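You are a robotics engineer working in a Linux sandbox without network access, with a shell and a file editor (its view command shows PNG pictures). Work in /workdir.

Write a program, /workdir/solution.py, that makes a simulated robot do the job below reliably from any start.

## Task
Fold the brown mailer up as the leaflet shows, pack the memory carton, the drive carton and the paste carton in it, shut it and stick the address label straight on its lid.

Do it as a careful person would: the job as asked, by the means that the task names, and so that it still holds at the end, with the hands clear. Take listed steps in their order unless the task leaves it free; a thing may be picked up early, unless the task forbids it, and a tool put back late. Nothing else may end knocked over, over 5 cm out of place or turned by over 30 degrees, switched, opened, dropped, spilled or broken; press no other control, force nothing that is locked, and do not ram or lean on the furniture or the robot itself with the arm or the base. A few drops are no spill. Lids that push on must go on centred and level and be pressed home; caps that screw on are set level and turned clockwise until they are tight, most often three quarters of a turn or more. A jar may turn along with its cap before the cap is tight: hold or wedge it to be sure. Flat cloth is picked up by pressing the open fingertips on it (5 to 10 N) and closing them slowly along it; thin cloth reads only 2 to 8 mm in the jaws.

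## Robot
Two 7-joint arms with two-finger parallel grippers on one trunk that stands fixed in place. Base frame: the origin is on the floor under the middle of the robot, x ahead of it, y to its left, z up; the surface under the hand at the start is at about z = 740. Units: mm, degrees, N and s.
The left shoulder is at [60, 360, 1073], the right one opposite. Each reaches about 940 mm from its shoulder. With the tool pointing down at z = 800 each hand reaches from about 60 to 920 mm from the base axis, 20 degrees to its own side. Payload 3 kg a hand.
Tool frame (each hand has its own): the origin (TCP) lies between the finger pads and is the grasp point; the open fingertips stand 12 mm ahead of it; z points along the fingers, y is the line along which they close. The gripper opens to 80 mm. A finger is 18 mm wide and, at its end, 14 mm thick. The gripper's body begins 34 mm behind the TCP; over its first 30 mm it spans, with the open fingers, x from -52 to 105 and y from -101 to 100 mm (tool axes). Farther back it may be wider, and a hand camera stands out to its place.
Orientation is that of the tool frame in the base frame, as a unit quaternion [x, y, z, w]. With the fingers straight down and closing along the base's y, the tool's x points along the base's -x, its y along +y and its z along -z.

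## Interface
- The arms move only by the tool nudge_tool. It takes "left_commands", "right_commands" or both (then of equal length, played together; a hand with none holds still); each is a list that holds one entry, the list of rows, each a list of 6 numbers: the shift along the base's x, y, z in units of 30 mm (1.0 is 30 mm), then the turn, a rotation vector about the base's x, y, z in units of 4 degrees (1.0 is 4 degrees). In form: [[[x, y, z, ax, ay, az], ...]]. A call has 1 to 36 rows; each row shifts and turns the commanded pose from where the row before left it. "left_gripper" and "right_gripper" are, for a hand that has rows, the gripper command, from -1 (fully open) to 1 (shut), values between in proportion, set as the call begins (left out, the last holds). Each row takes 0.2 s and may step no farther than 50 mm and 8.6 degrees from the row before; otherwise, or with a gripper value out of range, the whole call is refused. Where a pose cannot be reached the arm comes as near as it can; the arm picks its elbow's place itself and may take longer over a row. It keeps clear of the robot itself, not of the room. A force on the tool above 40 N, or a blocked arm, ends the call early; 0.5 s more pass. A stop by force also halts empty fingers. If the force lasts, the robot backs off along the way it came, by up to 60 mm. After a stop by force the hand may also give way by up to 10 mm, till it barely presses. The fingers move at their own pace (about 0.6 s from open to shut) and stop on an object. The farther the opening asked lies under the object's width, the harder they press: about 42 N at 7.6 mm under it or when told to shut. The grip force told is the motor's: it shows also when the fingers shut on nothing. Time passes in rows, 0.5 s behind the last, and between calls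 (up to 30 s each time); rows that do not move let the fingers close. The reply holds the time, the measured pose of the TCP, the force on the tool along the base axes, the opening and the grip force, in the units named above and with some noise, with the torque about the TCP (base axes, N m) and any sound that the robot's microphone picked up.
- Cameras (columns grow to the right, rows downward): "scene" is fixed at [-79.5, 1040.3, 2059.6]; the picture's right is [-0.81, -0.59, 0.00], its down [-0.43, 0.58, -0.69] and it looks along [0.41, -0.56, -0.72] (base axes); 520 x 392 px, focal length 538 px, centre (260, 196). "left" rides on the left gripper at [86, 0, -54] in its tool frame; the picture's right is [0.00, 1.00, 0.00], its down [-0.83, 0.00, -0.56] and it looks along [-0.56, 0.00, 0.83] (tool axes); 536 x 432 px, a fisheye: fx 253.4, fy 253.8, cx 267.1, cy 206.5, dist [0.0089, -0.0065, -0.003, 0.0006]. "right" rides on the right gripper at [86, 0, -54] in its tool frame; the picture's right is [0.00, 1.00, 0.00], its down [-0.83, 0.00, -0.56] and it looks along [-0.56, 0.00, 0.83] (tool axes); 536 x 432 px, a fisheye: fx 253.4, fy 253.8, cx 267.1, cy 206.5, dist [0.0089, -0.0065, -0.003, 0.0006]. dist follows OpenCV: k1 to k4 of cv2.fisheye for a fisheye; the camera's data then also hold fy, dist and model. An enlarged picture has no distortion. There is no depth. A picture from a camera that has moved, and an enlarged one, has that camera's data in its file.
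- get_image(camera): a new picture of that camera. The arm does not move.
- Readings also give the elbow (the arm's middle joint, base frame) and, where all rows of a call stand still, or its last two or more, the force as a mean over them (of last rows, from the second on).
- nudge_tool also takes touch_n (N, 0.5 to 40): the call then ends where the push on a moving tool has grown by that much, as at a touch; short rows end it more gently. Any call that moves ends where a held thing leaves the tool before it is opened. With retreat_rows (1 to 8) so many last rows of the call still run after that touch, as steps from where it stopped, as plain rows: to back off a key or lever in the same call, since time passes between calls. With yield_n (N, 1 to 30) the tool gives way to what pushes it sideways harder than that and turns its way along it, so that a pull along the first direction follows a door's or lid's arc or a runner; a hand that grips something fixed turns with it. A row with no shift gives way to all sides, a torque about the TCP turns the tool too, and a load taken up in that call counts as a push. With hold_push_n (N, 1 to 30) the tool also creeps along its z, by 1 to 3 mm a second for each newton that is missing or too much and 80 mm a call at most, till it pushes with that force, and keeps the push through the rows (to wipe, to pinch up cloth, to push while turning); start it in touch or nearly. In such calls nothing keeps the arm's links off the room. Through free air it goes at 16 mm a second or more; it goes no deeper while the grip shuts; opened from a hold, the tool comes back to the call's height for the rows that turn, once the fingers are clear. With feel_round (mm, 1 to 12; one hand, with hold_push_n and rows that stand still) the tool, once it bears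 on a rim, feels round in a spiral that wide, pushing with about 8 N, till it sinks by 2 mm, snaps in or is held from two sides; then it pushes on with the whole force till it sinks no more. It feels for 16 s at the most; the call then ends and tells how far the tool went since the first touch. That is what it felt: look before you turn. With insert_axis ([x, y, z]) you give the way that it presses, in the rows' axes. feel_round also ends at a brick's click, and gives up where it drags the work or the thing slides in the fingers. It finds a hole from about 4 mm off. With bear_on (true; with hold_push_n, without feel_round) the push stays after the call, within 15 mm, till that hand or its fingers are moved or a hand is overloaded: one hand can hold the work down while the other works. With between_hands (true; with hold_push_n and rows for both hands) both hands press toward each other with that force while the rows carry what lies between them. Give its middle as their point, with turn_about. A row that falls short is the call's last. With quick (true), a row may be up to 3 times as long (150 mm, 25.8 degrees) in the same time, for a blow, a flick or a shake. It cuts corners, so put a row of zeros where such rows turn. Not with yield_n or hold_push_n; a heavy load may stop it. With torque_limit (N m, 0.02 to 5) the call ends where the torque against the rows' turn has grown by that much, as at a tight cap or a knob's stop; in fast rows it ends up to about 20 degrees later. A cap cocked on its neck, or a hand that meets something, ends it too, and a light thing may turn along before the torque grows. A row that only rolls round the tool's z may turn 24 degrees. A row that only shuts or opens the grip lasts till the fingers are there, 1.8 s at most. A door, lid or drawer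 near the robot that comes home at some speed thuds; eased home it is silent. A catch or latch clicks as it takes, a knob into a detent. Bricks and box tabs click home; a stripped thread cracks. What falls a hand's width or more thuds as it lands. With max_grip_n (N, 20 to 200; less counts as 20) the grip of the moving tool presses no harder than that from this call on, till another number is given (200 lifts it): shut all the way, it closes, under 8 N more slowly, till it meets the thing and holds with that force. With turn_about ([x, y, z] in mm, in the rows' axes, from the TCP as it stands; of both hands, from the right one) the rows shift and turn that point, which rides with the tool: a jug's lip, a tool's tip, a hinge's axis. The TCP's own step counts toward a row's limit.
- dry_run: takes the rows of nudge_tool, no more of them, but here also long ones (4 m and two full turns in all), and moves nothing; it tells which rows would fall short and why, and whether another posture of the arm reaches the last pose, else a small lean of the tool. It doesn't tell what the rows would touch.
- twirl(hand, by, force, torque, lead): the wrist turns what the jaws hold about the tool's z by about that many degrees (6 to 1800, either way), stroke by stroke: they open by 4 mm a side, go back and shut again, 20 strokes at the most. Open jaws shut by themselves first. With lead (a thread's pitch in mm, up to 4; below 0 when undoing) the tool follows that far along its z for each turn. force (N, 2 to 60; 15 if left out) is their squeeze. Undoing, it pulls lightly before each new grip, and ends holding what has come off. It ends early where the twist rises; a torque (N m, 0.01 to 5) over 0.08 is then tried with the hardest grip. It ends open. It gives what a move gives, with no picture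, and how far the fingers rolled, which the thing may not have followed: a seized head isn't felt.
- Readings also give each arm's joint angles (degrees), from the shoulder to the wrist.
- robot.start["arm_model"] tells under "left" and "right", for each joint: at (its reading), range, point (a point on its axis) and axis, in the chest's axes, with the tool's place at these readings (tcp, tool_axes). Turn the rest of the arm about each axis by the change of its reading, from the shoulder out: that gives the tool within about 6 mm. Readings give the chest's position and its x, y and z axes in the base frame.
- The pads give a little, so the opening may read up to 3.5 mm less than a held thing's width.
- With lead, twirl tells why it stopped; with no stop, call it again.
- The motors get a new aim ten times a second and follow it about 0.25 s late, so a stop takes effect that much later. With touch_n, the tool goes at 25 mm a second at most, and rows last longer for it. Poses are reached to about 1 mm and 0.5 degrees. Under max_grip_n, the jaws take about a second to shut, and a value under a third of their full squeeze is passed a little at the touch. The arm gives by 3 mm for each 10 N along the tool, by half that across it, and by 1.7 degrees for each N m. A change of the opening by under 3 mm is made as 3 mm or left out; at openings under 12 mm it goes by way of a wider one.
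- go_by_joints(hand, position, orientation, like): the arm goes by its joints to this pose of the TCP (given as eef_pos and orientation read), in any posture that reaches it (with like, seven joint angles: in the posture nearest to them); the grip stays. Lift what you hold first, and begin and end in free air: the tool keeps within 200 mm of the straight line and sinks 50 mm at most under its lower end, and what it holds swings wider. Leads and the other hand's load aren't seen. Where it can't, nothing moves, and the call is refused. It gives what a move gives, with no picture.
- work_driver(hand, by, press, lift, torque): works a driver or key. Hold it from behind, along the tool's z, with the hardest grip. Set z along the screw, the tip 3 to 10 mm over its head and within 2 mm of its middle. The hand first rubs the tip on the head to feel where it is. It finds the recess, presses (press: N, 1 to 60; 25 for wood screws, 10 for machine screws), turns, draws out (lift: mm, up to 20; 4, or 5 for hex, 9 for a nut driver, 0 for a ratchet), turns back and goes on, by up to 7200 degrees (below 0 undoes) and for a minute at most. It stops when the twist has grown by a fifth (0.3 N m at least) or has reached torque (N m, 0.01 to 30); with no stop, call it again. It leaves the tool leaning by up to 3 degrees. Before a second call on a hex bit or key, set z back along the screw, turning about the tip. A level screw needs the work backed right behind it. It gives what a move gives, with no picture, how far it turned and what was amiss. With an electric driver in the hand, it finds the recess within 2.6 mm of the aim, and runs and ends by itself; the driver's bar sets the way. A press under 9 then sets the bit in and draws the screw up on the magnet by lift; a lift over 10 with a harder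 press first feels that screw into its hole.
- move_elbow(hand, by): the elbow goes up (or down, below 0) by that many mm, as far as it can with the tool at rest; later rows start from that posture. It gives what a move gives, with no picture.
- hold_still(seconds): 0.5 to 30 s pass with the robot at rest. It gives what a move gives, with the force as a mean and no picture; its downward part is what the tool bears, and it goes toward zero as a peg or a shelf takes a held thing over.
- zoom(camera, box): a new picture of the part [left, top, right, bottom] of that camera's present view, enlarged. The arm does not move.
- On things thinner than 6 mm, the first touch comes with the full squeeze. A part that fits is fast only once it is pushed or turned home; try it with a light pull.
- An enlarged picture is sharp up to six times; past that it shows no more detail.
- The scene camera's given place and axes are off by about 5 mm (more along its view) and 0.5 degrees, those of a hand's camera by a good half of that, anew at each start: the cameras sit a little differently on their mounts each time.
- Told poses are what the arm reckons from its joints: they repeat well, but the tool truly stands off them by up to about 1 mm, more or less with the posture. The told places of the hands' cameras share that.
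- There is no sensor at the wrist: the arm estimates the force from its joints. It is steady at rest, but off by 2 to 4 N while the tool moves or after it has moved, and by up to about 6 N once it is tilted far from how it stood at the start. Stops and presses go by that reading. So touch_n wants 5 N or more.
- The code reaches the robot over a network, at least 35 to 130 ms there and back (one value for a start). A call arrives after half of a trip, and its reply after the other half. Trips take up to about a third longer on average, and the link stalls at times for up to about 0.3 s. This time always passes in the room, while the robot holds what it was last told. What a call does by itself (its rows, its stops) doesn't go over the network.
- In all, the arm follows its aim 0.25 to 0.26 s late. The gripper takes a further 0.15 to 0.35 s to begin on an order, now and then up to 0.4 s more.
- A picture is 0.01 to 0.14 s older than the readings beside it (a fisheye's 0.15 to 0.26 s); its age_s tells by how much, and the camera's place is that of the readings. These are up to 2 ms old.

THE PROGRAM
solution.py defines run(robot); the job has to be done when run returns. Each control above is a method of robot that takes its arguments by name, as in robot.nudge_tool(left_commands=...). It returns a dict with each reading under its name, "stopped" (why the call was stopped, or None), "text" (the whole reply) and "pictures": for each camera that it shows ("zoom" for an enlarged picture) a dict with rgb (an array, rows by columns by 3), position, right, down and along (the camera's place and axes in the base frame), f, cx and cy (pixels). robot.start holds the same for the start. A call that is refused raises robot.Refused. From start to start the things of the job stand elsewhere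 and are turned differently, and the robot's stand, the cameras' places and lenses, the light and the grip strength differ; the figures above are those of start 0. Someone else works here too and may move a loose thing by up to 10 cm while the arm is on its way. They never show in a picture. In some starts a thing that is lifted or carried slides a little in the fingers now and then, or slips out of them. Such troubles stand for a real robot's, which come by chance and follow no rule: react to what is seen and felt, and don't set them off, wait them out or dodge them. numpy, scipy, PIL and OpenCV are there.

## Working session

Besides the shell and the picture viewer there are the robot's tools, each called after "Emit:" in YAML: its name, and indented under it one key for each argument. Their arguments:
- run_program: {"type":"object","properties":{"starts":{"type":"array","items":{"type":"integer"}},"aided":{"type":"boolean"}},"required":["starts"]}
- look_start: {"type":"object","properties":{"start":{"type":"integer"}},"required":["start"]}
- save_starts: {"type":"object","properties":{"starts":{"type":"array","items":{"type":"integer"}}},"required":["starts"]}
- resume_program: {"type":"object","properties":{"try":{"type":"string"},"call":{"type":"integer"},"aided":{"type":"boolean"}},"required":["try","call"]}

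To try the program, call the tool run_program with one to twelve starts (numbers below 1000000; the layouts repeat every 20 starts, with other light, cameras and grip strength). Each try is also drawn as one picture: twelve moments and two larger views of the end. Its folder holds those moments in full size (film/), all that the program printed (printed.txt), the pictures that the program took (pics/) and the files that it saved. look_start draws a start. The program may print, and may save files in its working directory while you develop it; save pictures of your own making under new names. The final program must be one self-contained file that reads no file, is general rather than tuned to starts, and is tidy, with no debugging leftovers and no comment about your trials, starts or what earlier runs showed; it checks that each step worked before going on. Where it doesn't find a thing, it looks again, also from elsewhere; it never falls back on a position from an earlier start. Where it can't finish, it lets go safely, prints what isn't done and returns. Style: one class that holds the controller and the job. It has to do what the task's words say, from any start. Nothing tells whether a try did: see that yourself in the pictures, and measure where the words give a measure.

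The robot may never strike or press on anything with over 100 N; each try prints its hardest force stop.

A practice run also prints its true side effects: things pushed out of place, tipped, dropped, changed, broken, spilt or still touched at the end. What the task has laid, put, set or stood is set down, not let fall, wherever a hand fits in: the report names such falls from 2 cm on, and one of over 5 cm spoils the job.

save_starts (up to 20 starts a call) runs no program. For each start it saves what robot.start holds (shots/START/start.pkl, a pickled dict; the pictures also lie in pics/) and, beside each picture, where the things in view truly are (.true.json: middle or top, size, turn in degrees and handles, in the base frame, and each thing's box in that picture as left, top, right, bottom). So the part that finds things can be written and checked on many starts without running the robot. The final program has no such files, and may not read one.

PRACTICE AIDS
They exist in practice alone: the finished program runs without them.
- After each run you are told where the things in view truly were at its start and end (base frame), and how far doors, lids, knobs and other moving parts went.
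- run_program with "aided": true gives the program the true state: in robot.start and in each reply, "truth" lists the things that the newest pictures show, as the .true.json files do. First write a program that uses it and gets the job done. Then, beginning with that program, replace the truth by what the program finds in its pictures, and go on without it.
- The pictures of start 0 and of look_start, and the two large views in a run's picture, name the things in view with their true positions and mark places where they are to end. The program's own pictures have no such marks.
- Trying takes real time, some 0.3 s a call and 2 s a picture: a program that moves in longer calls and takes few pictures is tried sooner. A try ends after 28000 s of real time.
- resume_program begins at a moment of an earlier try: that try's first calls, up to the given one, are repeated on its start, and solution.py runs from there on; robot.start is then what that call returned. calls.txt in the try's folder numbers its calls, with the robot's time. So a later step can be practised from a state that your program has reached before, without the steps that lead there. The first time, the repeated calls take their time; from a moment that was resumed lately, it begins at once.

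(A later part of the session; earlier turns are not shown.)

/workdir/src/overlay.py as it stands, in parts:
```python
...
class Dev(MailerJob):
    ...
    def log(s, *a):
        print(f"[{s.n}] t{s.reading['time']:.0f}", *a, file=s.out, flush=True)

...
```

Emit:
run_program:
  starts: [120,121,125,128,133,134,137,138,131,122]
  aided: true

```text
start 120: the program ran to its end; ended at 695 s after 410 calls; force stops 0; side effects: none; picture: runs/075_start120/film.png
truly, at the start (base frame, mm): brown mailer middle [460.0, 103.0, 741.0], turned -86.0 degrees; memory carton middle [522.0, -199.0, 748.0], turned -25.0 degrees; brown mailer inside top [464.0, 103.0, 743.0], turned -86.0 degrees; drive carton middle [653.0, -192.0, 748.0], turned -8.0 degrees; paste carton middle [651.0, -65.0, 748.0], turned -176.0 degrees; address label middle [608.0, 363.0, 815.0], turned -102.0 degrees; label feeder middle [647.0, 354.0, 777.0], turned -102.0 degrees; brown mailer left lid wing middle [631.0, 227.0, 741.0], turned to 0.0 degrees (shut 90.0, open 0.0); brown mailer left back ear middle [540.0, 228.0, 741.0], turned to 0.0 degrees (shut 90.0, open 0.0); brown mailer right inner wall middle [473.0, -104.0, 741.0], turned to 0.0 degrees (shut 90.0, open 0.0); brown mailer lid middle [639.0, 115.0, 741.0], turned to -0.0 degrees (shut 90.0, open 0.0); brown mailer right wall top middle [471.0, -67.0, 741.0], turned to 0.0 degrees (shut 90.0, open 0.0); leaflet middle [885.0, 185.0, 873.0], turned -79.0 degrees; brown mailer tuck flap middle [724.0, 120.0, 741.0], turned to -0.0 degrees (shut 90.0, open 0.0); brown mailer back wall middle [550.0, 109.0, 741.0], turned to -0.0 degrees (shut 90.0, open 0.0); brown mailer left wall top middle [448.0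, 272.0, 741.0], turned to 0.0 degrees (shut 90.0, open 0.0)
truly, at the end (base frame, mm): brown mailer middle [394.0, -20.0, 741.0], turned -69.0 degrees; memory carton middle [370.0, -221.0, 748.0], turned -180.0 degrees; brown mailer inside top [398.0, -19.0, 743.0], turned -69.0 degrees; drive carton middle [653.0, -192.0, 748.0], turned -8.0 degrees; paste carton middle [760.0, -149.0, 748.0], turned -30.0 degrees; address label middle [608.0, 363.0, 815.0], turned -102.0 degrees; label feeder middle [647.0, 354.0, 777.0], turned -102.0 degrees; brown mailer left lid wing middle [492.0, 138.0, 823.0], turned to -0.5 degrees (shut 90.0, open 0.0); brown mailer right wall top middle [446.0, -154.0, 796.0], turned to 45.3 degrees (shut 90.0, open 0.0); brown mailer tuck flap middle [591.0, 56.0, 880.0], turned to 0.3 degrees (shut 90.0, open 0.0); brown mailer right inner wall middle [434.0, -123.0, 808.0], turned to 71.9 degrees (shut 90.0, open 0.0); blue memory module middle [622.0, 555.0, 753.0], turned -90.0 degrees; brown mailer right lid wing middle [574.0, -71.0, 822.0], turned to -4.5 degrees (shut 90.0, open 0.0); brown mailer right outer wall middle [438.0, -133.0, 767.0], turned to 48.7 degrees (shut 90.0, open 0.0); red wireless card middle [679.0, 562.0, 753.0], turned -90.0 degrees; brown mailer right back ear middle [489.0, -88.0, 782.0], turned to 85.0 degrees (shut 90.0, open 0.0)
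truly, parts that move: brown mailer left lid wing turns from 90 (shut) to 0 (open) degrees: 0 at the start, -1.1 to 0.5 on the way, -0.5 at the end; brown mailer left back ear turns from 90 (shut) to 0 (open) degrees: 0 at the start, 0 to 149.5 on the way, 84.8 at the end; brown mailer right inner wall turns from 90 (shut) to 0 (open) degrees: 0 at the start, 0 to 130.1 on the way, 71.9 at the end; brown mailer lid turns from 90 (shut) to 0 (open) degrees: -0 at the start, -0 to 9.7 on the way, 0.4 at the end; brown mailer right wall top turns from 90 (shut) to 0 (open) degrees: 0 at the start, -1.3 to 84.4 on the way, 45.3 at the end; brown mailer tuck flap turns from 90 (shut) to 0 (open) degrees: -0 at the start, -0 to 0.3 on the way, 0.3 at the end; brown mailer back wall turns from 90 (shut) to 0 (open) degrees: -0 at the start, -0 to 86.7 on the way, 41.4 at the end; brown mailer left wall top turns from 90 (shut) to 0 (open) degrees: 0 at the start, -0.5 to 90.7 on the way, 44 at the end
410 calls, 14 notes

start 121: the program ran to its end; ended at 684 s after 434 calls; force stops 0; side effects: none; picture: runs/075_start121/film.png
truly, at the start (base frame, mm): brown mailer middle [388.0, 141.0, 741.0], turned -93.0 degrees; memory carton middle [341.0, -175.0, 748.0], turned 82.0 degrees; brown mailer inside top [392.0, 141.0, 743.0], turned -93.0 degrees; drive carton middle [653.0, -170.0, 748.0], turned 151.0 degrees; paste carton middle [535.0, -92.0, 748.0], turned 70.0 degrees; address label middle [647.0, 338.0, 815.0], turned -105.0 degrees; brown mailer left back ear middle [483.0, 256.0, 741.0], turned to 0.0 degrees (shut 90.0, open 0.0); brown mailer left lid wing middle [573.0, 243.0, 741.0], turned to 0.0 degrees (shut 90.0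, open 0.0); label feeder middle [686.0, 328.0, 777.0], turned -105.0 degrees; brown mailer left wall top middle [397.0, 310.0, 741.0], turned to 0.0 degrees (shut 90.0, open 0.0); brown mailer left outer wall middle [395.0, 273.0, 741.0], turned to -0.0 degrees (shut 90.0, open 0.0); brown mailer left inner wall middle [399.0, 347.0, 741.0], turned to 0.0 degrees (shut 90.0, open 0.0); brown mailer back wall middle [478.0, 136.0, 741.0], turned to -0.0 degrees (shut 90.0, open 0.0); brown mailer lid middle [567.0, 131.0, 741.0], turned to -0.0 degrees (shut 90.0, open 0.0); brown mailer right lid wing middle [561.0, 19.0, 741.0], turned to 0.0 degrees (shut 90.0, open 0.0); brown mailer right back ear middle [470.0, 16.0, 741.0], turned to 0.0 degrees (shut 90.0, open 0.0)
truly, at the end (base frame, mm): brown mailer middle [354.0, 44.0, 741.0], turned -74.0 degrees; memory carton middle [342.0, 84.0, 751.0], turned 16.0 degrees; drive carton middle [653.0, -170.0, 748.0], turned 151.0 degrees; paste carton middle [460.0, -240.0, 748.0], turned 0.0 degrees; address label middle [647.0, 338.0, 815.0], turned -105.0 degrees; brown mailer left lid wing middle [465.0, 191.0, 825.0], turned to -0.3 degrees (shut 90.0, open 0.0); brown mailer tuck flap middle [555.0, 100.0, 884.0], turned to 0.3 degrees (shut 90.0, open 0.0); label feeder middle [686.0, 328.0, 777.0], turned -105.0 degrees; blue memory module middle [572.0, 555.0, 753.0], turned -90.0 degrees; brown mailer lid middle [495.0, 83.0, 825.0], turned to 0.7 degrees (shut 90.0, open 0.0); brown mailer left back ear middle [389.0, 155.0, 782.0], turned to 82.0 degrees (shut 90.0, open 0.0); red wireless card middle [629.0, 562.0, 753.0], turned -90.0 degrees; purple usb board middle [686.0, 544.0, 755.0], turned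 -90.0 degrees; brown mailer left inner wall middle [322.0, 158.0, 805.0], turned to 70.6 degrees (shut 90.0, open 0.0); brown mailer left wall top middle [314.0, 188.0, 789.0], turned to 47.3 degrees (shut 90.0, open 0.0); brown mailer right wall top middle [392.0, -93.0, 797.0], turned to 44.2 degrees (shut 90.0, open 0.0)
truly, parts that move: brown mailer left back ear turns from 90 (shut) to 0 (open) degrees: 0 at the start, -0.1 to 149.5 on the way, 82 at the end; brown mailer left lid wing turns from 90 (shut) to 0 (open) degrees: 0 at the start, -1.9 to 0.6 on the way, -0.3 at the end; brown mailer left wall top turns from 90 (shut) to 0 (open) degrees: 0 at the start, -0.5 to 88.2 on the way, 47.3 at the end; brown mailer left outer wall turns from 90 (shut) to 0 (open) degrees: -0 at the start, -2.4 to 90.7 on the way, 40.5 at the end; brown mailer left inner wall turns from 90 (shut) to 0 (open) degrees: 0 at the start, 0 to 135.7 on the way, 70.6 at the end; brown mailer back wall turns from 90 (shut) to 0 (open) degrees: -0 at the start, -0 to 86.3 on the way, 42.6 at the end; brown mailer lid turns from 90 (shut) to 0 (open) degrees: -0 at the start, -0 to 11.7 on the way, 0.7 at the end; brown mailer right lid wing turns from 90 (shut) to 0 (open) degrees: 0 at the start, -25.1 to 103.8 on the way, -4.5 at the end
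434 calls, 15 notes

start 125: the program ran to its end; ended at 425 s after 256 calls; force stops 1, the hardest at 40 N; side effects: none; picture: runs/075_start125/film.png
truly, at the start (base frame, mm): brown mailer middle [457.0, 1.0, 741.0], turned -67.0 degrees; memory carton middle [296.0, -202.0, 748.0], turned -76.0 degrees; brown mailer inside top [461.0, 3.0, 743.0], turned -67.0 degrees; drive carton middle [434.0, -274.0, 748.0], turned 169.0 degrees; paste carton middle [679.0, -125.0, 748.0], turned -44.0 degrees; address label middle [501.0, 359.0, 815.0], turned -75.0 degrees; brown mailer right inner wall middle [538.0, -189.0, 741.0], turned to 0.0 degrees (shut 90.0, open 0.0); brown mailer right wall top middle [524.0, -155.0, 741.0], turned to 0.0 degrees (shut 90.0, open 0.0); brown mailer right outer wall middle [509.0, -121.0, 741.0], turned to -0.0 degrees (shut 90.0, open 0.0); brown mailer right front ear middle [422.0, -144.0, 741.0], turned to -0.0 degrees (shut 90.0, open 0.0); brown mailer right back ear middle [586.0, -75.0, 741.0], turned to 0.0 degrees (shut 90.0, open 0.0); brown mailer left lid wing middle [578.0, 174.0, 741.0], turned to 0.0 degrees (shut 90.0, open 0.0); brown mailer front wall middle [374.0, -34.0, 741.0], turned to 0.0 degrees (shut 90.0, open 0.0); label feeder middle [541.0, 370.0, 777.0], turned -75.0 degrees; brown mailer tuck flap middle [701.0, 105.0, 741.0], turned to -0.0 degrees (shut 90.0, open 0.0); brown mailer lid middle [622.0, 71.0, 741.0], turned to -0.0 degrees (shut 90.0, open 0.0)
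truly, at the end (base frame, mm): brown mailer middle [362.0, 43.0, 781.0], turned -87.0 degrees; memory carton middle [280.0, -206.0, 748.0], turned -76.0 degrees; brown mailer inside top [366.0, 43.0, 779.0], turned -87.0 degrees; drive carton middle [434.0, -274.0, 748.0], turned 169.0 degrees; paste carton middle [679.0, -125.0, 748.0], turned -44.0 degrees; address label middle [501.0, 359.0, 815.0], turned -75.0 degrees; label feeder middle [541.0, 370.0, 777.0], turned -75.0 degrees; brown mailer left inner wall middle [413.0, 199.0, 842.0], turned to 40.2 degrees (shut 90.0, open 0.0); brown mailer left wall top middle [388.0, 195.0, 816.0], turned to 6.6 degrees (shut 90.0, open 0.0); blue memory module middle [572.0, 505.0, 753.0], turned -90.0 degrees; red wireless card middle [629.0, 512.0, 753.0], turned -90.0 degrees; purple usb board middle [686.0, 494.0, 755.0], turned -90.0 degrees; brown mailer left outer wall middle [372.0, 167.0, 797.0], turned to 42.6 degrees (shut 90.0, open 0.0); brown mailer left lid wing middle [521.0, 162.0, 742.0], turned to 1.2 degrees (shut 90.0, open 0.0); brown mailer left back ear middle [431.0, 143.0, 767.0], turned to 84.6 degrees (shut 90.0, open 0.0); brown mailer right inner wall middle [371.0, -163.0, 781.0], turned to -0.0 degrees (shut 90.0, open 0.0)
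truly, parts that move: brown mailer right inner wall turns from 90 (shut) to 0 (open) degrees: 0 at the start, 0 to 0 on the way, -0 at the end; brown mailer right wall top turns from 90 (shut) to 0 (open) degrees: 0 at the start, 0 to 0 on the way, -0 at the end; brown mailer right outer wall turns from 90 (shut) to 0 (open) degrees: -0 at the start, -0 to 0.6 on the way, 0.1 at the end; brown mailer right front ear turns from 90 (shut) to 0 (open) degrees: -0 at the start, -37.2 to 153.4 on the way, 87.7 at the end; brown mailer right back ear turns from 90 (shut) to 0 (open) degrees: 0 at the start, -0.1 to 148.7 on the way, 85.1 at the end; brown mailer left lid wing turns from 90 (shut) to 0 (open) degrees: 0 at the start, 0 to 1.3 on the way, 1.2 at the end; brown mailer front wall turns from 90 (shut) to 0 (open) degrees: 0 at the start, 0 to 151.2 on the way, 85.8 at the end; brown mailer tuck flap turns from 90 (shut) to 0 (open) degrees: -0 at the start, -0 to 0.1 on the way, 0.1 at the end
256 calls, 17 notes

start 128: the program ran to its end; ended at 729 s after 438 calls; force stops 1, the hardest at 41 N; side effects: none; picture: runs/075_start128/film.png
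truly, at the start (base frame, mm): brown mailer middle [343.0, -110.0, 741.0], turned -91.0 degrees; memory carton middle [429.0, -339.0, 748.0], turned -124.0 degrees; brown mailer inside top [347.0, -110.0, 743.0], turned -91.0 degrees; drive carton middle [545.0, -325.0, 748.0], turned -30.0 degrees; paste carton middle [668.0, -336.0, 748.0], turned -167.0 degrees; address label middle [511.0, 262.0, 815.0], turned -87.0 degrees; brown mailer left lid wing middle [524.0, 0.0, 741.0], turned to 0.0 degrees (shut 90.0, open 0.0); brown mailer right inner wall middle [340.0, -316.0, 741.0], turned to 0.0 degrees (shut 90.0, open 0.0); brown mailer right wall top middle [340.0, -279.0, 741.0], turned to 0.0 degrees (shut 90.0, open 0.0); brown mailer tuck flap middle [607.0, -113.0, 741.0], turned to -0.0 degrees (shut 90.0, open 0.0); brown mailer right back ear middle [430.0, -231.0, 741.0], turned to 0.0 degrees (shut 90.0, open 0.0); brown mailer lid middle [522.0, -112.0, 741.0], turned to -0.0 degrees (shut 90.0, open 0.0); brown mailer right outer wall middle [341.0, -242.0, 741.0], turned to -0.0 degrees (shut 90.0, open 0.0); brown mailer left back ear middle [434.0, 9.0, 741.0], turned to 0.0 degrees (shut 90.0, open 0.0); leaflet middle [872.0, -58.0, 873.0], turned -88.0 degrees; brown mailer right lid wing middle [520.0, -224.0, 741.0], turned to 0.0 degrees (shut 90.0, open 0.0)
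truly, at the end (base frame, mm): brown mailer middle [323.0, -70.0, 741.0], turned -60.0 degrees; memory carton middle [301.0, -34.0, 751.0], turned -150.0 degrees; brown mailer inside top [327.0, -68.0, 743.0], turned -60.0 degrees; drive carton middle [545.0, -325.0, 748.0], turned -30.0 degrees; paste carton middle [668.0, -336.0, 748.0], turned -167.0 degrees; address label middle [511.0, 262.0, 815.0], turned -87.0 degrees; label feeder middle [552.0, 264.0, 777.0], turned -87.0 degrees; blue memory module middle [572.0, 405.0, 753.0], turned -90.0 degrees; red wireless card middle [629.0, 412.0, 753.0], turned -90.0 degrees; blue memory module middle [572.0, 499.0, 753.0], turned -90.0 degrees; purple usb board middle [686.0, 394.0, 755.0], turned -90.0 degrees; card rest middle [632.0, 452.0, 745.0], turned -90.0 degrees; brown mailer right wall top middle [395.0, -191.0, 798.0], turned to 39.5 degrees (shut 90.0, open 0.0); black storage card middle [629.0, 502.0, 753.0], turned -90.0 degrees; yellow clock cell middle [686.0, 452.0, 753.0], turned -90.0 degrees; brown mailer right inner wall middle [379.0, -164.0, 812.0], turned to 70.1 degrees (shut 90.0, open 0.0)
truly, parts that move: brown mailer left lid wing turns from 90 (shut) to 0 (open) degrees: 0 at the start, -2.5 to 0.3 on the way, -0.3 at the end; brown mailer right inner wall turns from 90 (shut) to 0 (open) degrees: 0 at the start, 0 to 129 on the way, 70.1 at the end; brown mailer right wall top turns from 90 (shut) to 0 (open) degrees: 0 at the start, 0 to 73.2 on the way, 39.5 at the end; brown mailer tuck flap turns from 90 (shut) to 0 (open) degrees: -0 at the start, -0 to 0.3 on the way, 0.3 at the end; brown mailer right back ear turns from 90 (shut) to 0 (open) degrees: 0 at the start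, -0.1 to 148.5 on the way, 84.4 at the end; brown mailer lid turns from 90 (shut) to 0 (open) degrees: -0 at the start, -0 to 10 on the way, 0.7 at the end; brown mailer right outer wall turns from 90 (shut) to 0 (open) degrees: -0 at the start, -0.2 to 90.9 on the way, 51 at the end; brown mailer left back ear turns from 90 (shut) to 0 (open) degrees: 0 at the start, 0 to 150.1 on the way, 83.3 at the end
438 calls, 18 notes

start 133: the program ran to its end; ended at 786 s after 478 calls; force stops 3, the hardest at 45 N; side effects: none; picture: runs/075_start133/film.png
truly, at the start (base frame, mm): brown mailer middle [568.0, -68.0, 741.0], turned 40.0 degrees; memory carton middle [489.0, -288.0, 748.0], turned 101.0 degrees; brown mailer inside top [565.0, -65.0, 743.0], turned 40.0 degrees; drive carton middle [744.0, -249.0, 748.0], turned 70.0 degrees; paste carton middle [612.0, -288.0, 748.0], turned 154.0 degrees; address label middle [672.0, 257.0, 815.0], turned -122.0 degrees; brown mailer left front ear middle [533.0, -214.0, 741.0], turned to -0.0 degrees (shut 90.0, open 0.0); brown mailer left wall top middle [438.0, -177.0, 741.0], turned to 0.0 degrees (shut 90.0, open 0.0); brown mailer left outer wall middle [467.0, -153.0, 741.0], turned to -0.0 degrees (shut 90.0, open 0.0); brown mailer left inner wall middle [410.0, -201.0, 741.0], turned to 0.0 degrees (shut 90.0, open 0.0); brown mailer front wall middle [626.0, -137.0, 741.0], turned to 0.0 degrees (shut 90.0, open 0.0); brown mailer right lid wing middle [539.0, 141.0, 741.0], turned to 0.0 degrees (shut 90.0, open 0.0); brown mailer right back ear middle [603.0, 77.0, 741.0], turned to 0.0 degrees (shut 90.0, open 0.0); label feeder middle [707.0, 236.0, 777.0], turned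 -122.0 degrees; brown mailer lid middle [453.0, 69.0, 741.0], turned to -0.0 degrees (shut 90.0, open 0.0); brown mailer back wall middle [510.0, 1.0, 741.0], turned to -0.0 degrees (shut 90.0, open 0.0)
truly, at the end (base frame, mm): brown mailer middle [393.0, -47.0, 741.0], turned -76.0 degrees; memory carton middle [382.0, -5.0, 751.0], turned 15.0 degrees; drive carton middle [403.0, -87.0, 751.0], turned 14.0 degrees; paste carton middle [395.0, -49.0, 751.0], turned 14.0 degrees; address label middle [672.0, 257.0, 815.0], turned -122.0 degrees; blue memory module middle [622.0, 455.0, 753.0], turned -90.0 degrees; brown mailer right wall top middle [429.0, -193.0, 788.0], turned to 48.7 degrees (shut 90.0, open 0.0); brown mailer right lid wing middle [564.0, -121.0, 823.0], turned to 1.4 degrees (shut 90.0, open 0.0); brown mailer right inner wall middle [422.0, -164.0, 807.0], turned to 65.1 degrees (shut 90.0, open 0.0); red wireless card middle [679.0, 462.0, 753.0], turned -90.0 degrees; label feeder middle [707.0, 236.0, 777.0], turned -122.0 degrees; brown mailer left lid wing middle [511.0, 98.0, 823.0], turned to -0.5 degrees (shut 90.0, open 0.0); brown mailer right back ear middle [479.0, -126.0, 782.0], turned to 84.5 degrees (shut 90.0, open 0.0); blue memory module middle [622.0, 549.0, 753.0], turned -90.0 degrees; brown mailer right outer wall middle [423.0, -168.0, 763.0], turned to 39.4 degrees (shut 90.0, open 0.0); purple usb board middle [736.0, 444.0, 755.0], turned -90.0 degrees
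truly, parts that move: brown mailer left front ear turns from 90 (shut) to 0 (open) degrees: -0 at the start, -46 to 155.4 on the way, 88.9 at the end; brown mailer left wall top turns from 90 (shut) to 0 (open) degrees: 0 at the start, -0.5 to 90.5 on the way, 48 at the end; brown mailer left outer wall turns from 90 (shut) to 0 (open) degrees: -0 at the start, -0.1 to 90.7 on the way, 40.8 at the end; brown mailer left inner wall turns from 90 (shut) to 0 (open) degrees: 0 at the start, 0 to 136.2 on the way, 73.3 at the end; brown mailer front wall turns from 90 (shut) to 0 (open) degrees: 0 at the start, 0 to 153.6 on the way, 85.5 at the end; brown mailer right lid wing turns from 90 (shut) to 0 (open) degrees: 0 at the start, -19.2 to 104.8 on the way, 1.4 at the end; brown mailer right back ear turns from 90 (shut) to 0 (open) degrees: 0 at the start, -0.1 to 148.8 on the way, 84.5 at the end; brown mailer lid turns from 90 (shut) to 0 (open) degrees: -0 at the start, -0 to 8.6 on the way, 0.5 at the end
478 calls, 26 notes

start 134: the program ran to its end; ended at 658 s after 415 calls; force stops 0; side effects: none; picture: runs/075_start134/film.png
truly, at the start (base frame, mm): brown mailer middle [451.0, 35.0, 741.0], turned -82.0 degrees; memory carton middle [798.0, -246.0, 748.0], turned 85.0 degrees; brown mailer inside top [455.0, 35.0, 743.0], turned -82.0 degrees; drive carton middle [484.0, -247.0, 748.0], turned 158.0 degrees; paste carton middle [646.0, -229.0, 748.0], turned -40.0 degrees; address label middle [600.0, 312.0, 815.0], turned -72.0 degrees; brown mailer right inner wall middle [481.0, -170.0, 741.0], turned to 0.0 degrees (shut 90.0, open 0.0); brown mailer right wall top middle [475.0, -133.0, 741.0], turned to 0.0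 degrees (shut 90.0, open 0.0); brown mailer left back ear middle [522.0, 166.0, 741.0], turned to 0.0 degrees (shut 90.0, open 0.0); label feeder middle [639.0, 324.0, 777.0], turned -72.0 degrees; brown mailer left lid wing middle [613.0, 171.0, 741.0], turned to 0.0 degrees (shut 90.0, open 0.0); brown mailer left wall top middle [427.0, 203.0, 741.0], turned to 0.0 degrees (shut 90.0, open 0.0); brown mailer left outer wall middle [432.0, 166.0, 741.0], turned to -0.0 degrees (shut 90.0, open 0.0); brown mailer left inner wall middle [422.0, 239.0, 741.0], turned to 0.0 degrees (shut 90.0, open 0.0); brown mailer right outer wall middle [470.0, -96.0, 741.0], turned to -0.0 degrees (shut 90.0, open 0.0); brown mailer right back ear middle [557.0, -71.0, 741.0], turned to 0.0 degrees (shut 90.0, open 0.0)
truly, at the end (base frame, mm): brown mailer middle [390.0, -45.0, 741.0], turned -64.0 degrees; memory carton middle [370.0, -8.0, 751.0], turned 26.0 degrees; brown mailer inside top [394.0, -43.0, 743.0], turned -64.0 degrees; drive carton middle [389.0, -250.0, 748.0], turned 91.0 degrees; paste carton middle [646.0, -229.0, 748.0], turned -40.0 degrees; address label middle [600.0, 312.0, 815.0], turned -72.0 degrees; label feeder middle [639.0, 324.0, 777.0], turned -72.0 degrees; brown mailer right wall top middle [451.0, -173.0, 797.0], turned to 42.4 degrees (shut 90.0, open 0.0); brown mailer left lid wing middle [474.0, 119.0, 825.0], turned to -0.5 degrees (shut 90.0, open 0.0); brown mailer right inner wall middle [438.0, -144.0, 812.0], turned to 67.5 degrees (shut 90.0, open 0.0); blue memory module middle [672.0, 505.0, 753.0], turned -90.0 degrees; brown mailer tuck flap middle [578.0, 45.0, 884.0], turned to 0.3 degrees (shut 90.0, open 0.0); brown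 mailer right lid wing middle [572.0, -82.0, 824.0], turned to -4.8 degrees (shut 90.0, open 0.0); brown mailer right outer wall middle [442.0, -153.0, 768.0], turned to 50.3 degrees (shut 90.0, open 0.0); brown mailer right back ear middle [489.0, -105.0, 782.0], turned to 84.9 degrees (shut 90.0, open 0.0); brown mailer right front ear middle [400.0, -147.0, 777.0], turned to 86.9 degrees (shut 90.0, open 0.0)
truly, parts that move: brown mailer right inner wall turns from 90 (shut) to 0 (open) degrees: 0 at the start, 0 to 128 on the way, 67.5 at the end; brown mailer right wall top turns from 90 (shut) to 0 (open) degrees: 0 at the start, -1.4 to 84.8 on the way, 42.4 at the end; brown mailer left back ear turns from 90 (shut) to 0 (open) degrees: 0 at the start, 0 to 149 on the way, 83.2 at the end; brown mailer left lid wing turns from 90 (shut) to 0 (open) degrees: 0 at the start, -1.1 to 0.3 on the way, -0.5 at the end; brown mailer left wall top turns from 90 (shut) to 0 (open) degrees: 0 at the start, -0.5 to 90.5 on the way, 47.6 at the end; brown mailer left outer wall turns from 90 (shut) to 0 (open) degrees: -0 at the start, -1.7 to 90.7 on the way, 40.6 at the end; brown mailer left inner wall turns from 90 (shut) to 0 (open) degrees: 0 at the start, 0 to 132.4 on the way, 71.1 at the end; brown mailer right outer wall turns from 90 (shut) to 0 (open) degrees: -0 at the start, -0.1 to 90.6 on the way, 50.3 at the end
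415 calls, 15 notes

start 137: the program ran to its end; ended at 861 s after 542 calls; force stops 1, the hardest at 40 N; side effects: none; picture: runs/075_start137/film.png
truly, at the start (base frame, mm): brown mailer middle [495.0, -39.0, 741.0], turned -78.0 degrees; memory carton middle [369.0, -293.0, 748.0], turned -95.0 degrees; brown mailer inside top [499.0, -38.0, 743.0], turned -78.0 degrees; drive carton middle [475.0, -337.0, 748.0], turned -151.0 degrees; paste carton middle [663.0, -260.0, 748.0], turned 66.0 degrees; address label middle [676.0, 228.0, 815.0], turned -126.0 degrees; brown mailer left outer wall middle [468.0, 91.0, 741.0], turned to -0.0 degrees (shut 90.0, open 0.0); brown mailer left wall top middle [460.0, 128.0, 741.0], turned to 0.0 degrees (shut 90.0, open 0.0); brown mailer left back ear middle [557.0, 97.0, 741.0], turned to 0.0 degrees (shut 90.0, open 0.0); brown mailer left front ear middle [383.0, 60.0, 741.0], turned to -0.0 degrees (shut 90.0, open 0.0); brown mailer left inner wall middle [452.0, 164.0, 741.0], turned to 0.0 degrees (shut 90.0, open 0.0); brown mailer back wall middle [584.0, -20.0, 741.0], turned to -0.0 degrees (shut 90.0, open 0.0); brown mailer front wall middle [407.0, -57.0, 741.0], turned to 0.0 degrees (shut 90.0, open 0.0); brown mailer right inner wall middle [538.0, -241.0, 741.0], turned to 0.0 degrees (shut 90.0, open 0.0); brown mailer left lid wing middle [647.0, 108.0, 741.0], turned to 0.0 degrees (shut 90.0, open 0.0); brown mailer right wall top middle [530.0, -205.0, 741.0], turned to 0.0 degrees (shut 90.0, open 0.0)
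truly, at the end (base frame, mm): memory carton middle [512.0, -1.0, 751.0], turned -176.0 degrees; address label middle [676.0, 228.0, 815.0], turned -126.0 degrees; blue memory module middle [622.0, 405.0, 753.0], turned -90.0 degrees; brown mailer right lid wing middle [526.0, -134.0, 829.0], turned to 88.2 degrees (shut 90.0, open 0.0); brown mailer right wall top middle [528.0, -141.0, 810.0], turned to 86.2 degrees (shut 90.0, open 0.0); red wireless card middle [679.0, 412.0, 753.0], turned -90.0 degrees; blue memory module middle [622.0, 499.0, 753.0], turned -90.0 degrees; brown mailer right outer wall middle [528.0, -144.0, 776.0], turned to 89.6 degrees (shut 90.0, open 0.0); card rest middle [682.0, 452.0, 745.0], turned -90.0 degrees; purple usb board middle [736.0, 394.0, 755.0], turned -90.0 degrees; label feeder middle [709.0, 204.0, 777.0], turned -126.0 degrees; brown mailer tuck flap middle [468.0, -49.0, 882.0], turned to 49.3 degrees (shut 90.0, open 0.0); yellow clock cell middle [736.0, 452.0, 753.0], turned -90.0 degrees; brown mailer lid middle [538.0, -45.0, 847.0], turned to 45.5 degrees (shut 90.0, open 0.0); brown mailer left lid wing middle [516.0, 41.0, 829.0], turned to 88.6 degrees (shut 90.0, open 0.0); brown mailer left wall top middle [517.0, 49.0, 810.0], turned to 81.8 degrees (shut 90.0, open 0.0)
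truly, parts that move: brown mailer left outer wall turns from 90 (shut) to 0 (open) degrees: -0 at the start, -1.5 to 90.7 on the way, 89.7 at the end; brown mailer left wall top turns from 90 (shut) to 0 (open) degrees: 0 at the start, -0.6 to 91 on the way, 81.8 at the end; brown mailer left back ear turns from 90 (shut) to 0 (open) degrees: 0 at the start, -0.1 to 149.5 on the way, 89.5 at the end; brown mailer left front ear turns from 90 (shut) to 0 (open) degrees: -0 at the start, -12.8 to 154 on the way, 89.5 at the end; brown mailer left inner wall turns from 90 (shut) to 0 (open) degrees: 0 at the start, 0 to 111.9 on the way, 97.5 at the end; brown mailer back wall turns from 90 (shut) to 0 (open) degrees: -0 at the start, -0 to 91.1 on the way, 91.1 at the end; brown mailer front wall turns from 90 (shut) to 0 (open) degrees: 0 at the start, 0 to 150.4 on the way, 90.3 at the end; brown mailer right inner wall turns from 90 (shut) to 0 (open) degrees: 0 at the start, -0.1 to 137.2 on the way, 93.2 at the end
542 calls, 16 notes

start 138: the program ran to its end; ended at 253 s after 160 calls; force stops 0; side effects: none; picture: runs/075_start138/film.png
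truly, at the start (base frame, mm): brown mailer middle [388.0, 242.0, 741.0], turned -88.0 degrees; memory carton middle [350.0, -108.0, 748.0], turned 171.0 degrees; brown mailer inside top [392.0, 242.0, 743.0], turned -88.0 degrees; drive carton middle [519.0, -49.0, 748.0], turned -63.0 degrees; paste carton middle [612.0, -5.0, 748.0], turned -55.0 degrees; address label middle [629.0, 455.0, 815.0], turned -110.0 degrees; label feeder middle [668.0, 441.0, 777.0], turned -110.0 degrees; brown mailer left back ear middle [473.0, 365.0, 741.0], turned to 0.0 degrees (shut 90.0, open 0.0); brown mailer left lid wing middle [563.0, 360.0, 741.0], turned to 0.0 degrees (shut 90.0, open 0.0); brown mailer left inner wall middle [381.0, 448.0, 741.0], turned to 0.0 degrees (shut 90.0, open 0.0); brown mailer left wall top middle [382.0, 411.0, 741.0], turned to 0.0 degrees (shut 90.0, open 0.0); blue memory module middle [572.0, 605.0, 753.0], turned -90.0 degrees; brown mailer left outer wall middle [383.0, 374.0, 741.0], turned to -0.0 degrees (shut 90.0, open 0.0); red wireless card middle [629.0, 612.0, 753.0], turned -90.0 degrees; brown mailer right inner wall middle [395.0, 35.0, 741.0], turned to 0.0 degrees (shut 90.0, open 0.0); brown mailer back wall middle [478.0, 245.0, 741.0], turned to -0.0 degrees (shut 90.0, open 0.0)
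truly, at the end (base frame, mm): brown mailer middle [409.0, 127.0, 741.0], turned -91.0 degrees; memory carton middle [321.0, -131.0, 748.0], turned -30.0 degrees; brown mailer inside top [413.0, 127.0, 743.0], turned -91.0 degrees; drive carton middle [550.0, -80.0, 748.0], turned -90.0 degrees; paste carton middle [470.0, -160.0, 748.0], turned -150.0 degrees; address label middle [629.0, 455.0, 815.0], turned -110.0 degrees; label feeder middle [668.0, 441.0, 777.0], turned -110.0 degrees; brown mailer left back ear middle [500.0, 246.0, 742.0], turned to 0.1 degrees (shut 90.0, open 0.0); brown mailer left lid wing middle [590.0, 237.0, 742.0], turned to 0.1 degrees (shut 90.0, open 0.0); brown mailer left inner wall middle [412.0, 334.0, 742.0], turned to -0.0 degrees (shut 90.0, open 0.0); brown mailer left wall top middle [411.0, 297.0, 742.0], turned to -0.0 degrees (shut 90.0, open 0.0); brown mailer left outer wall middle [411.0, 260.0, 742.0], turned to 0.0 degrees (shut 90.0, open 0.0); brown mailer left front ear middle [343.0, 247.0, 773.0], turned to -21.0 degrees (shut 90.0, open 0.0); blue memory module middle [572.0, 605.0, 753.0], turned -90.0 degrees; brown mailer back wall middle [500.0, 126.0, 741.0], turned to -0.0 degrees (shut 90.0, open 0.0); brown mailer lid middle [589.0, 125.0, 741.0], turned to 0.0 degrees (shut 90.0, open 0.0)
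truly, parts that move: brown mailer left back ear turns from 90 (shut) to 0 (open) degrees: 0 at the start, 0 to 0.1 on the way, 0.1 at the end; brown mailer left lid wing turns from 90 (shut) to 0 (open) degrees: 0 at the start, 0 to 0.1 on the way, 0.1 at the end; brown mailer left inner wall turns from 90 (shut) to 0 (open) degrees: 0 at the start, 0 to 0 on the way, -0 at the end; brown mailer left wall top turns from 90 (shut) to 0 (open) degrees: 0 at the start, 0 to 0 on the way, -0 at the end; brown mailer left outer wall turns from 90 (shut) to 0 (open) degrees: -0 at the start, -0 to 0.9 on the way, 0 at the end; brown mailer right inner wall turns from 90 (shut) to 0 (open) degrees: 0 at the start, 0 to 0 on the way, -0 at the end; brown mailer back wall turns from 90 (shut) to 0 (open) degrees: -0 at the start, -0 to 6.6 on the way, -0 at the end; brown mailer right back ear turns from 90 (shut) to 0 (open) degrees: 0 at the start, 0 to 0.1 on the way, 0.1 at the end
160 calls, 6 notes

start 131: the program ran to its end; ended at 781 s after 466 calls; force stops 3, the hardest at 45 N; side effects: none; picture: runs/075_start131/film.png
truly, at the start (base frame, mm): brown mailer middle [428.0, 93.0, 741.0], turned -80.0 degrees; memory carton middle [384.0, -212.0, 748.0], turned 17.0 degrees; brown mailer inside top [431.0, 93.0, 743.0], turned -80.0 degrees; drive carton middle [577.0, -258.0, 748.0], turned 14.0 degrees; paste carton middle [723.0, -181.0, 748.0], turned 47.0 degrees; address label middle [685.0, 341.0, 815.0], turned -119.0 degrees; brown mailer left back ear middle [493.0, 227.0, 741.0], turned to 0.0 degrees (shut 90.0, open 0.0); brown mailer left outer wall middle [404.0, 223.0, 741.0], turned to -0.0 degrees (shut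 90.0, open 0.0); brown mailer left wall top middle [397.0, 260.0, 741.0], turned to 0.0 degrees (shut 90.0, open 0.0); brown mailer left inner wall middle [390.0, 296.0, 741.0], turned to 0.0 degrees (shut 90.0, open 0.0); brown mailer right inner wall middle [465.0, -111.0, 741.0], turned to 0.0 degrees (shut 90.0, open 0.0); brown mailer left lid wing middle [584.0, 235.0, 741.0], turned to 0.0 degrees (shut 90.0, open 0.0); brown mailer right wall top middle [458.0, -75.0, 741.0], turned to 0.0 degrees (shut 90.0, open 0.0); brown mailer back wall middle [517.0, 109.0, 741.0], turned to -0.0 degrees (shut 90.0, open 0.0); brown mailer left front ear middle [318.0, 194.0, 741.0], turned to -0.0 degrees (shut 90.0, open 0.0); brown mailer right back ear middle [537.0, -9.0, 741.0], turned to 0.0 degrees (shut 90.0, open 0.0)
truly, at the end (base frame, mm): brown mailer middle [410.0, 25.0, 741.0], turned -70.0 degrees; memory carton middle [394.0, 64.0, 751.0], turned 20.0 degrees; brown mailer inside top [414.0, 26.0, 743.0], turned -70.0 degrees; drive carton middle [427.0, -19.0, 751.0], turned 20.0 degrees; paste carton middle [410.0, 24.0, 751.0], turned 20.0 degrees; address label middle [685.0, 341.0, 815.0], turned -119.0 degrees; brown mailer left lid wing middle [513.0, 181.0, 820.0], turned to -0.5 degrees (shut 90.0, open 0.0); brown mailer tuck flap middle [612.0, 98.0, 876.0], turned to 0.4 degrees (shut 90.0, open 0.0); label feeder middle [720.0, 321.0, 777.0], turned -119.0 degrees; blue memory module middle [622.0, 505.0, 753.0], turned -90.0 degrees; red wireless card middle [679.0, 512.0, 753.0], turned -90.0 degrees; brown mailer left back ear middle [438.0, 139.0, 782.0], turned to 83.3 degrees (shut 90.0, open 0.0); brown mailer lid middle [551.0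, 76.0, 821.0], turned to 0.3 degrees (shut 90.0, open 0.0); brown mailer right wall top middle [461.0, -117.0, 788.0], turned to 46.3 degrees (shut 90.0, open 0.0); brown mailer left wall top middle [359.0, 165.0, 790.0], turned to 48.1 degrees (shut 90.0, open 0.0); brown mailer right inner wall middle [451.0, -90.0, 807.0], turned to 67.4 degrees (shut 90.0, open 0.0)
truly, parts that move: brown mailer left back ear turns from 90 (shut) to 0 (open) degrees: 0 at the start, -0.1 to 149.2 on the way, 83.3 at the end; brown mailer left outer wall turns from 90 (shut) to 0 (open) degrees: -0 at the start, -0.8 to 90.7 on the way, 41 at the end; brown mailer left wall top turns from 90 (shut) to 0 (open) degrees: 0 at the start, -0.6 to 88.7 on the way, 48.1 at the end; brown mailer left inner wall turns from 90 (shut) to 0 (open) degrees: 0 at the start, 0 to 135.9 on the way, 73.3 at the end; brown mailer right inner wall turns from 90 (shut) to 0 (open) degrees: 0 at the start, 0 to 129.7 on the way, 67.4 at the end; brown mailer left lid wing turns from 90 (shut) to 0 (open) degrees: 0 at the start, -2.1 to 0.3 on the way, -0.5 at the end; brown mailer right wall top turns from 90 (shut) to 0 (open) degrees: 0 at the start, 0 to 85.3 on the way, 46.3 at the end; brown mailer back wall turns from 90 (shut) to 0 (open) degrees: -0 at the start, -0 to 86 on the way, 40 at the end
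466 calls, 19 notes

start 122: the program ran to its end; ended at 728 s after 458 calls; force stops 3, the hardest at 40 N; side effects: none; picture: runs/075_start122/film.png
truly, at the start (base frame, mm): brown mailer middle [508.0, 29.0, 741.0], turned -102.0 degrees; memory carton middle [393.0, -290.0, 748.0], turned 100.0 degrees; brown mailer inside top [512.0, 29.0, 743.0], turned -102.0 degrees; drive carton middle [588.0, -252.0, 748.0], turned -115.0 degrees; paste carton middle [729.0, -265.0, 748.0], turned 0.0 degrees; address label middle [668.0, 284.0, 815.0], turned -120.0 degrees; brown mailer left outer wall middle [535.0, 159.0, 741.0], turned to -0.0 degrees (shut 90.0, open 0.0); brown mailer left back ear middle [620.0, 129.0, 741.0], turned to 0.0 degrees (shut 90.0, open 0.0); brown mailer left wall top middle [543.0, 196.0, 741.0], turned to 0.0 degrees (shut 90.0, open 0.0); brown mailer left inner wall middle [550.0, 232.0, 741.0], turned to 0.0 degrees (shut 90.0, open 0.0); brown mailer back wall middle [597.0, 11.0, 741.0], turned to -0.0 degrees (shut 90.0, open 0.0); brown mailer left front ear middle [445.0, 165.0, 741.0], turned to -0.0 degrees (shut 90.0, open 0.0); label feeder middle [703.0, 263.0, 777.0], turned -120.0 degrees; brown mailer left lid wing middle [707.0, 103.0, 741.0], turned to 0.0 degrees (shut 90.0, open 0.0); brown mailer front wall middle [420.0, 48.0, 741.0], turned to 0.0 degrees (shut 90.0, open 0.0); brown mailer right inner wall middle [467.0, -173.0, 741.0], turned to 0.0 degrees (shut 90.0, open 0.0)
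truly, at the end (base frame, mm): brown mailer middle [468.0, -4.0, 741.0], turned -95.0 degrees; memory carton middle [471.0, 40.0, 751.0], turned -5.0 degrees; brown mailer inside top [472.0, -5.0, 743.0], turned -95.0 degrees; drive carton middle [465.0, -45.0, 751.0], turned 175.0 degrees; paste carton middle [468.0, -7.0, 751.0], turned -5.0 degrees; address label middle [668.0, 284.0, 815.0], turned -120.0 degrees; brown mailer right lid wing middle [515.0, -121.0, 864.0], turned to 1.0 degrees (shut 90.0, open 0.0); brown mailer left lid wing middle [534.0, 103.0, 864.0], turned to 0.1 degrees (shut 90.0, open 0.0); blue memory module middle [622.0, 455.0, 753.0], turned -90.0 degrees; label feeder middle [703.0, 263.0, 777.0], turned -120.0 degrees; brown mailer right wall top middle [456.0, -154.0, 789.0], turned to 50.5 degrees (shut 90.0, open 0.0); red wireless card middle [679.0, 462.0, 753.0], turned -90.0 degrees; brown mailer right inner wall middle [459.0, -122.0, 802.0], turned to 71.7 degrees (shut 90.0, open 0.0); blue memory module middle [622.0, 549.0, 753.0], turned -90.0 degrees; brown mailer tuck flap middle [524.0, -9.0, 950.0], turned to 0.0 degrees (shut 90.0, open 0.0); purple usb board middle [736.0, 444.0, 755.0], turned -90.0 degrees
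truly, parts that move: brown mailer left outer wall turns from 90 (shut) to 0 (open) degrees: -0 at the start, -1.9 to 90.5 on the way, 89.6 at the end; brown mailer left back ear turns from 90 (shut) to 0 (open) degrees: 0 at the start, 0 to 149 on the way, 89.5 at the end; brown mailer left wall top turns from 90 (shut) to 0 (open) degrees: 0 at the start, -0.4 to 95.7 on the way, 88.5 at the end; brown mailer left inner wall turns from 90 (shut) to 0 (open) degrees: 0 at the start, -0.4 to 110.3 on the way, 90.9 at the end; brown mailer back wall turns from 90 (shut) to 0 (open) degrees: -0 at the start, -0 to 89.6 on the way, 89.6 at the end; brown mailer left front ear turns from 90 (shut) to 0 (open) degrees: -0 at the start, -15.3 to 153.8 on the way, 89.5 at the end; brown mailer left lid wing turns from 90 (shut) to 0 (open) degrees: 0 at the start, -2.2 to 0.9 on the way, 0.1 at the end; brown mailer front wall turns from 90 (shut) to 0 (open) degrees: 0 at the start, 0 to 151.6 on the way, 88.6 at the end
458 calls, 9 notes
```

```bash
cd /workdir; cat > src/notes.sh <<'E'
#!/bin/bash
for d in /workdir/runs/$1*; do echo "== $(basename $d) $(grep -o 'PLAN.*' $d/log.txt | head -1 | cut -c6-50)"; grep -E '\*\*|Gave up|is folded' $d/log.txt | sed 's/\] t[0-9]* \*\*/]/' | cut -c1-${2:-80} | head -${3:-7}; done
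E
chmod +x src/notes.sh; src/notes.sh 075 84 6
```

```text
== 075_start120 [460.2 103.    3.9] -> [480.  10.  -0.] {'mem
[34] SHORT make_room/rest right hand out of reach, approached as far as the arm can:
[262] STOP fold_wall row 2 (left hand): the held thing left the tool; the commanded 
[289] PLACE [ 6.4 -0.7  3.2]
[338] STOP seat_wall row 3 (right hand): the held thing left the tool; the commanded
[350] STOP fold_wall row 4 (right hand): the held thing left the tool; the commanded
[361] PLACE [13.7  1.6 -9.1]
== 075_start121 [387.8 140.6  -3.2] -> [450.  70.  -5.] {'mem
[155] FOLD left back ear 108/84
[278] STOP fold_wall row 4 (left hand): the held thing left the tool; the commanded 
[289] PLACE [ 7.1 -2.8 -0.1]
[364] PLACE [ 19.1   4.6 -12.7]
[365] JUMP brown mailer [-73. -30.  -1.]
[383] PLACE [20.1  0.2 12.1]
== 075_start122 [508.9  29.7 -11.6] -> [470.   0.  -5.] {} 0.
[345] JUMP memory carton [  0.   0. -17.]
[375] JUMP drive carton [  0.   0. -16.]
[405] JUMP paste carton [  0.   0. -18.]
[414] STOP carry_box row 4 (right hand): the force on the tool passed its limit at 4
[414] FAIL slide the box within reach of both arms stopped in row 4 (right hand): th
[432] STOP carry_box row 4 (right hand): the force on the tool passed its limit at 4
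== 075_start125 [457.    0.4  23. ] -> [420.  50.  15.] {} 15
[207] STOP push row 3 (left hand): the force on the tool passed its limit at 40 
[228] SHORT logged/fold_wall left hand out of reach, approached as far as the arm ca
[228] FAIL fold the left wall the left arm falls short
[230] SHORT recover/let_go left hand out of reach, approached as far as the arm can:
[231] SHORT let_go/rest left hand out of reach, approached as far as the arm can: ro
[235] PLACE [7.2 2.  0.3]
== 075_start128 [ 342.7 -110.1   -1.1] -> [410. -20.  10.] {'
[252] SHORT logged/fold_wall left hand out of reach, approached as far as the arm ca
[253] SHORT logged/fold_wall left hand out of reach, approached as far as the arm ca
[253] FAIL fold the left wall the left arm falls short
[267] STOP fold_wall row 4 (left hand): the force on the tool passed its limit at 41
[268] STOP fold_wall row 3 (left hand): the held thing left the tool; the commanded 
[295] PLACE [ 5.8 -0.7  0.6]
== 075_start131 [428.   92.6  10.4] -> [490.  40.  -0.] {} 0.
[258] PLACE [5.5 1.  2.5]
[307] STOP seat_wall row 3 (right hand): the held thing left the tool; the commanded
[330] PLACE [ 9.  -0.2 -4.6]
[331] JUMP brown mailer [-52. -22.   2.]
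[349] PLACE [ 62.2   9.4 -19.3]
[380] PLACE [-25.   96.7   1.1]
== 075_start133 [568.8 -68.5 130. ] -> [480. -30.  -5.] {'mem
[201] PLACE [ 0.  -6.5  1.8]
[245] STOP fold_wall row 2 (left hand): the held thing left the tool; the commanded 
[249] STOP seat_wall row 3 (left hand): the held thing left the tool; the commanded 
[253] STOP fold_wall row 4 (left hand): the held thing left the tool; the commanded 
[272] PLACE [ 6.1 -3.8  0.7]
[277] PLACE [ 5.9  1.2 -0.8]
== 075_start134 [451.5  35.8   8.1] -> [470. -10.   5.] {'dri
[245] STOP fold_wall row 2 (left hand): the held thing left the tool; the commanded 
[272] PLACE [ 7.3 -1.2  1. ]
[277] PLACE [9.5 5.5 2.7]
[321] STOP seat_wall row 3 (right hand): the held thing left the tool; the commanded
[333] STOP fold_wall row 4 (right hand): the held thing left the tool; the commanded
[344] PLACE [13.4  5.2 -9.2]
== 075_start137 [495.5 -38.7  11.9] -> [440. -30.   5.] {} 1.
[36] STOP push row 5 (left hand): the force on the tool passed its limit at 40 
[267] PLACE [ 4.  -2.2  1.4]
[285] JUMP drive carton [-68. -23.   0.]
[320] STOP fold_wall row 4 (right hand): the held thing left the tool; the commanded
[330] PLACE [ 6.   0.6 -3.7]
[356] JUMP memory carton [  0.   1. -16.]
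== 075_start138 [386.2 241.9   2.1] -> [410. 130.   0.] {'mem
[110] SHORT hover/hop left hand out of reach, approached as far as the arm can: ro
[110] FAIL fold the left front ear the left arm falls short
[131] SHORT hover/hop left hand out of reach, approached as far as the arm can: ro
[131] FAIL fold the left front ear the left arm falls short
[152] SHORT hover/hop left hand out of reach, approached as far as the arm can: ro
[152] FAIL fold the left front ear the left arm falls short
```

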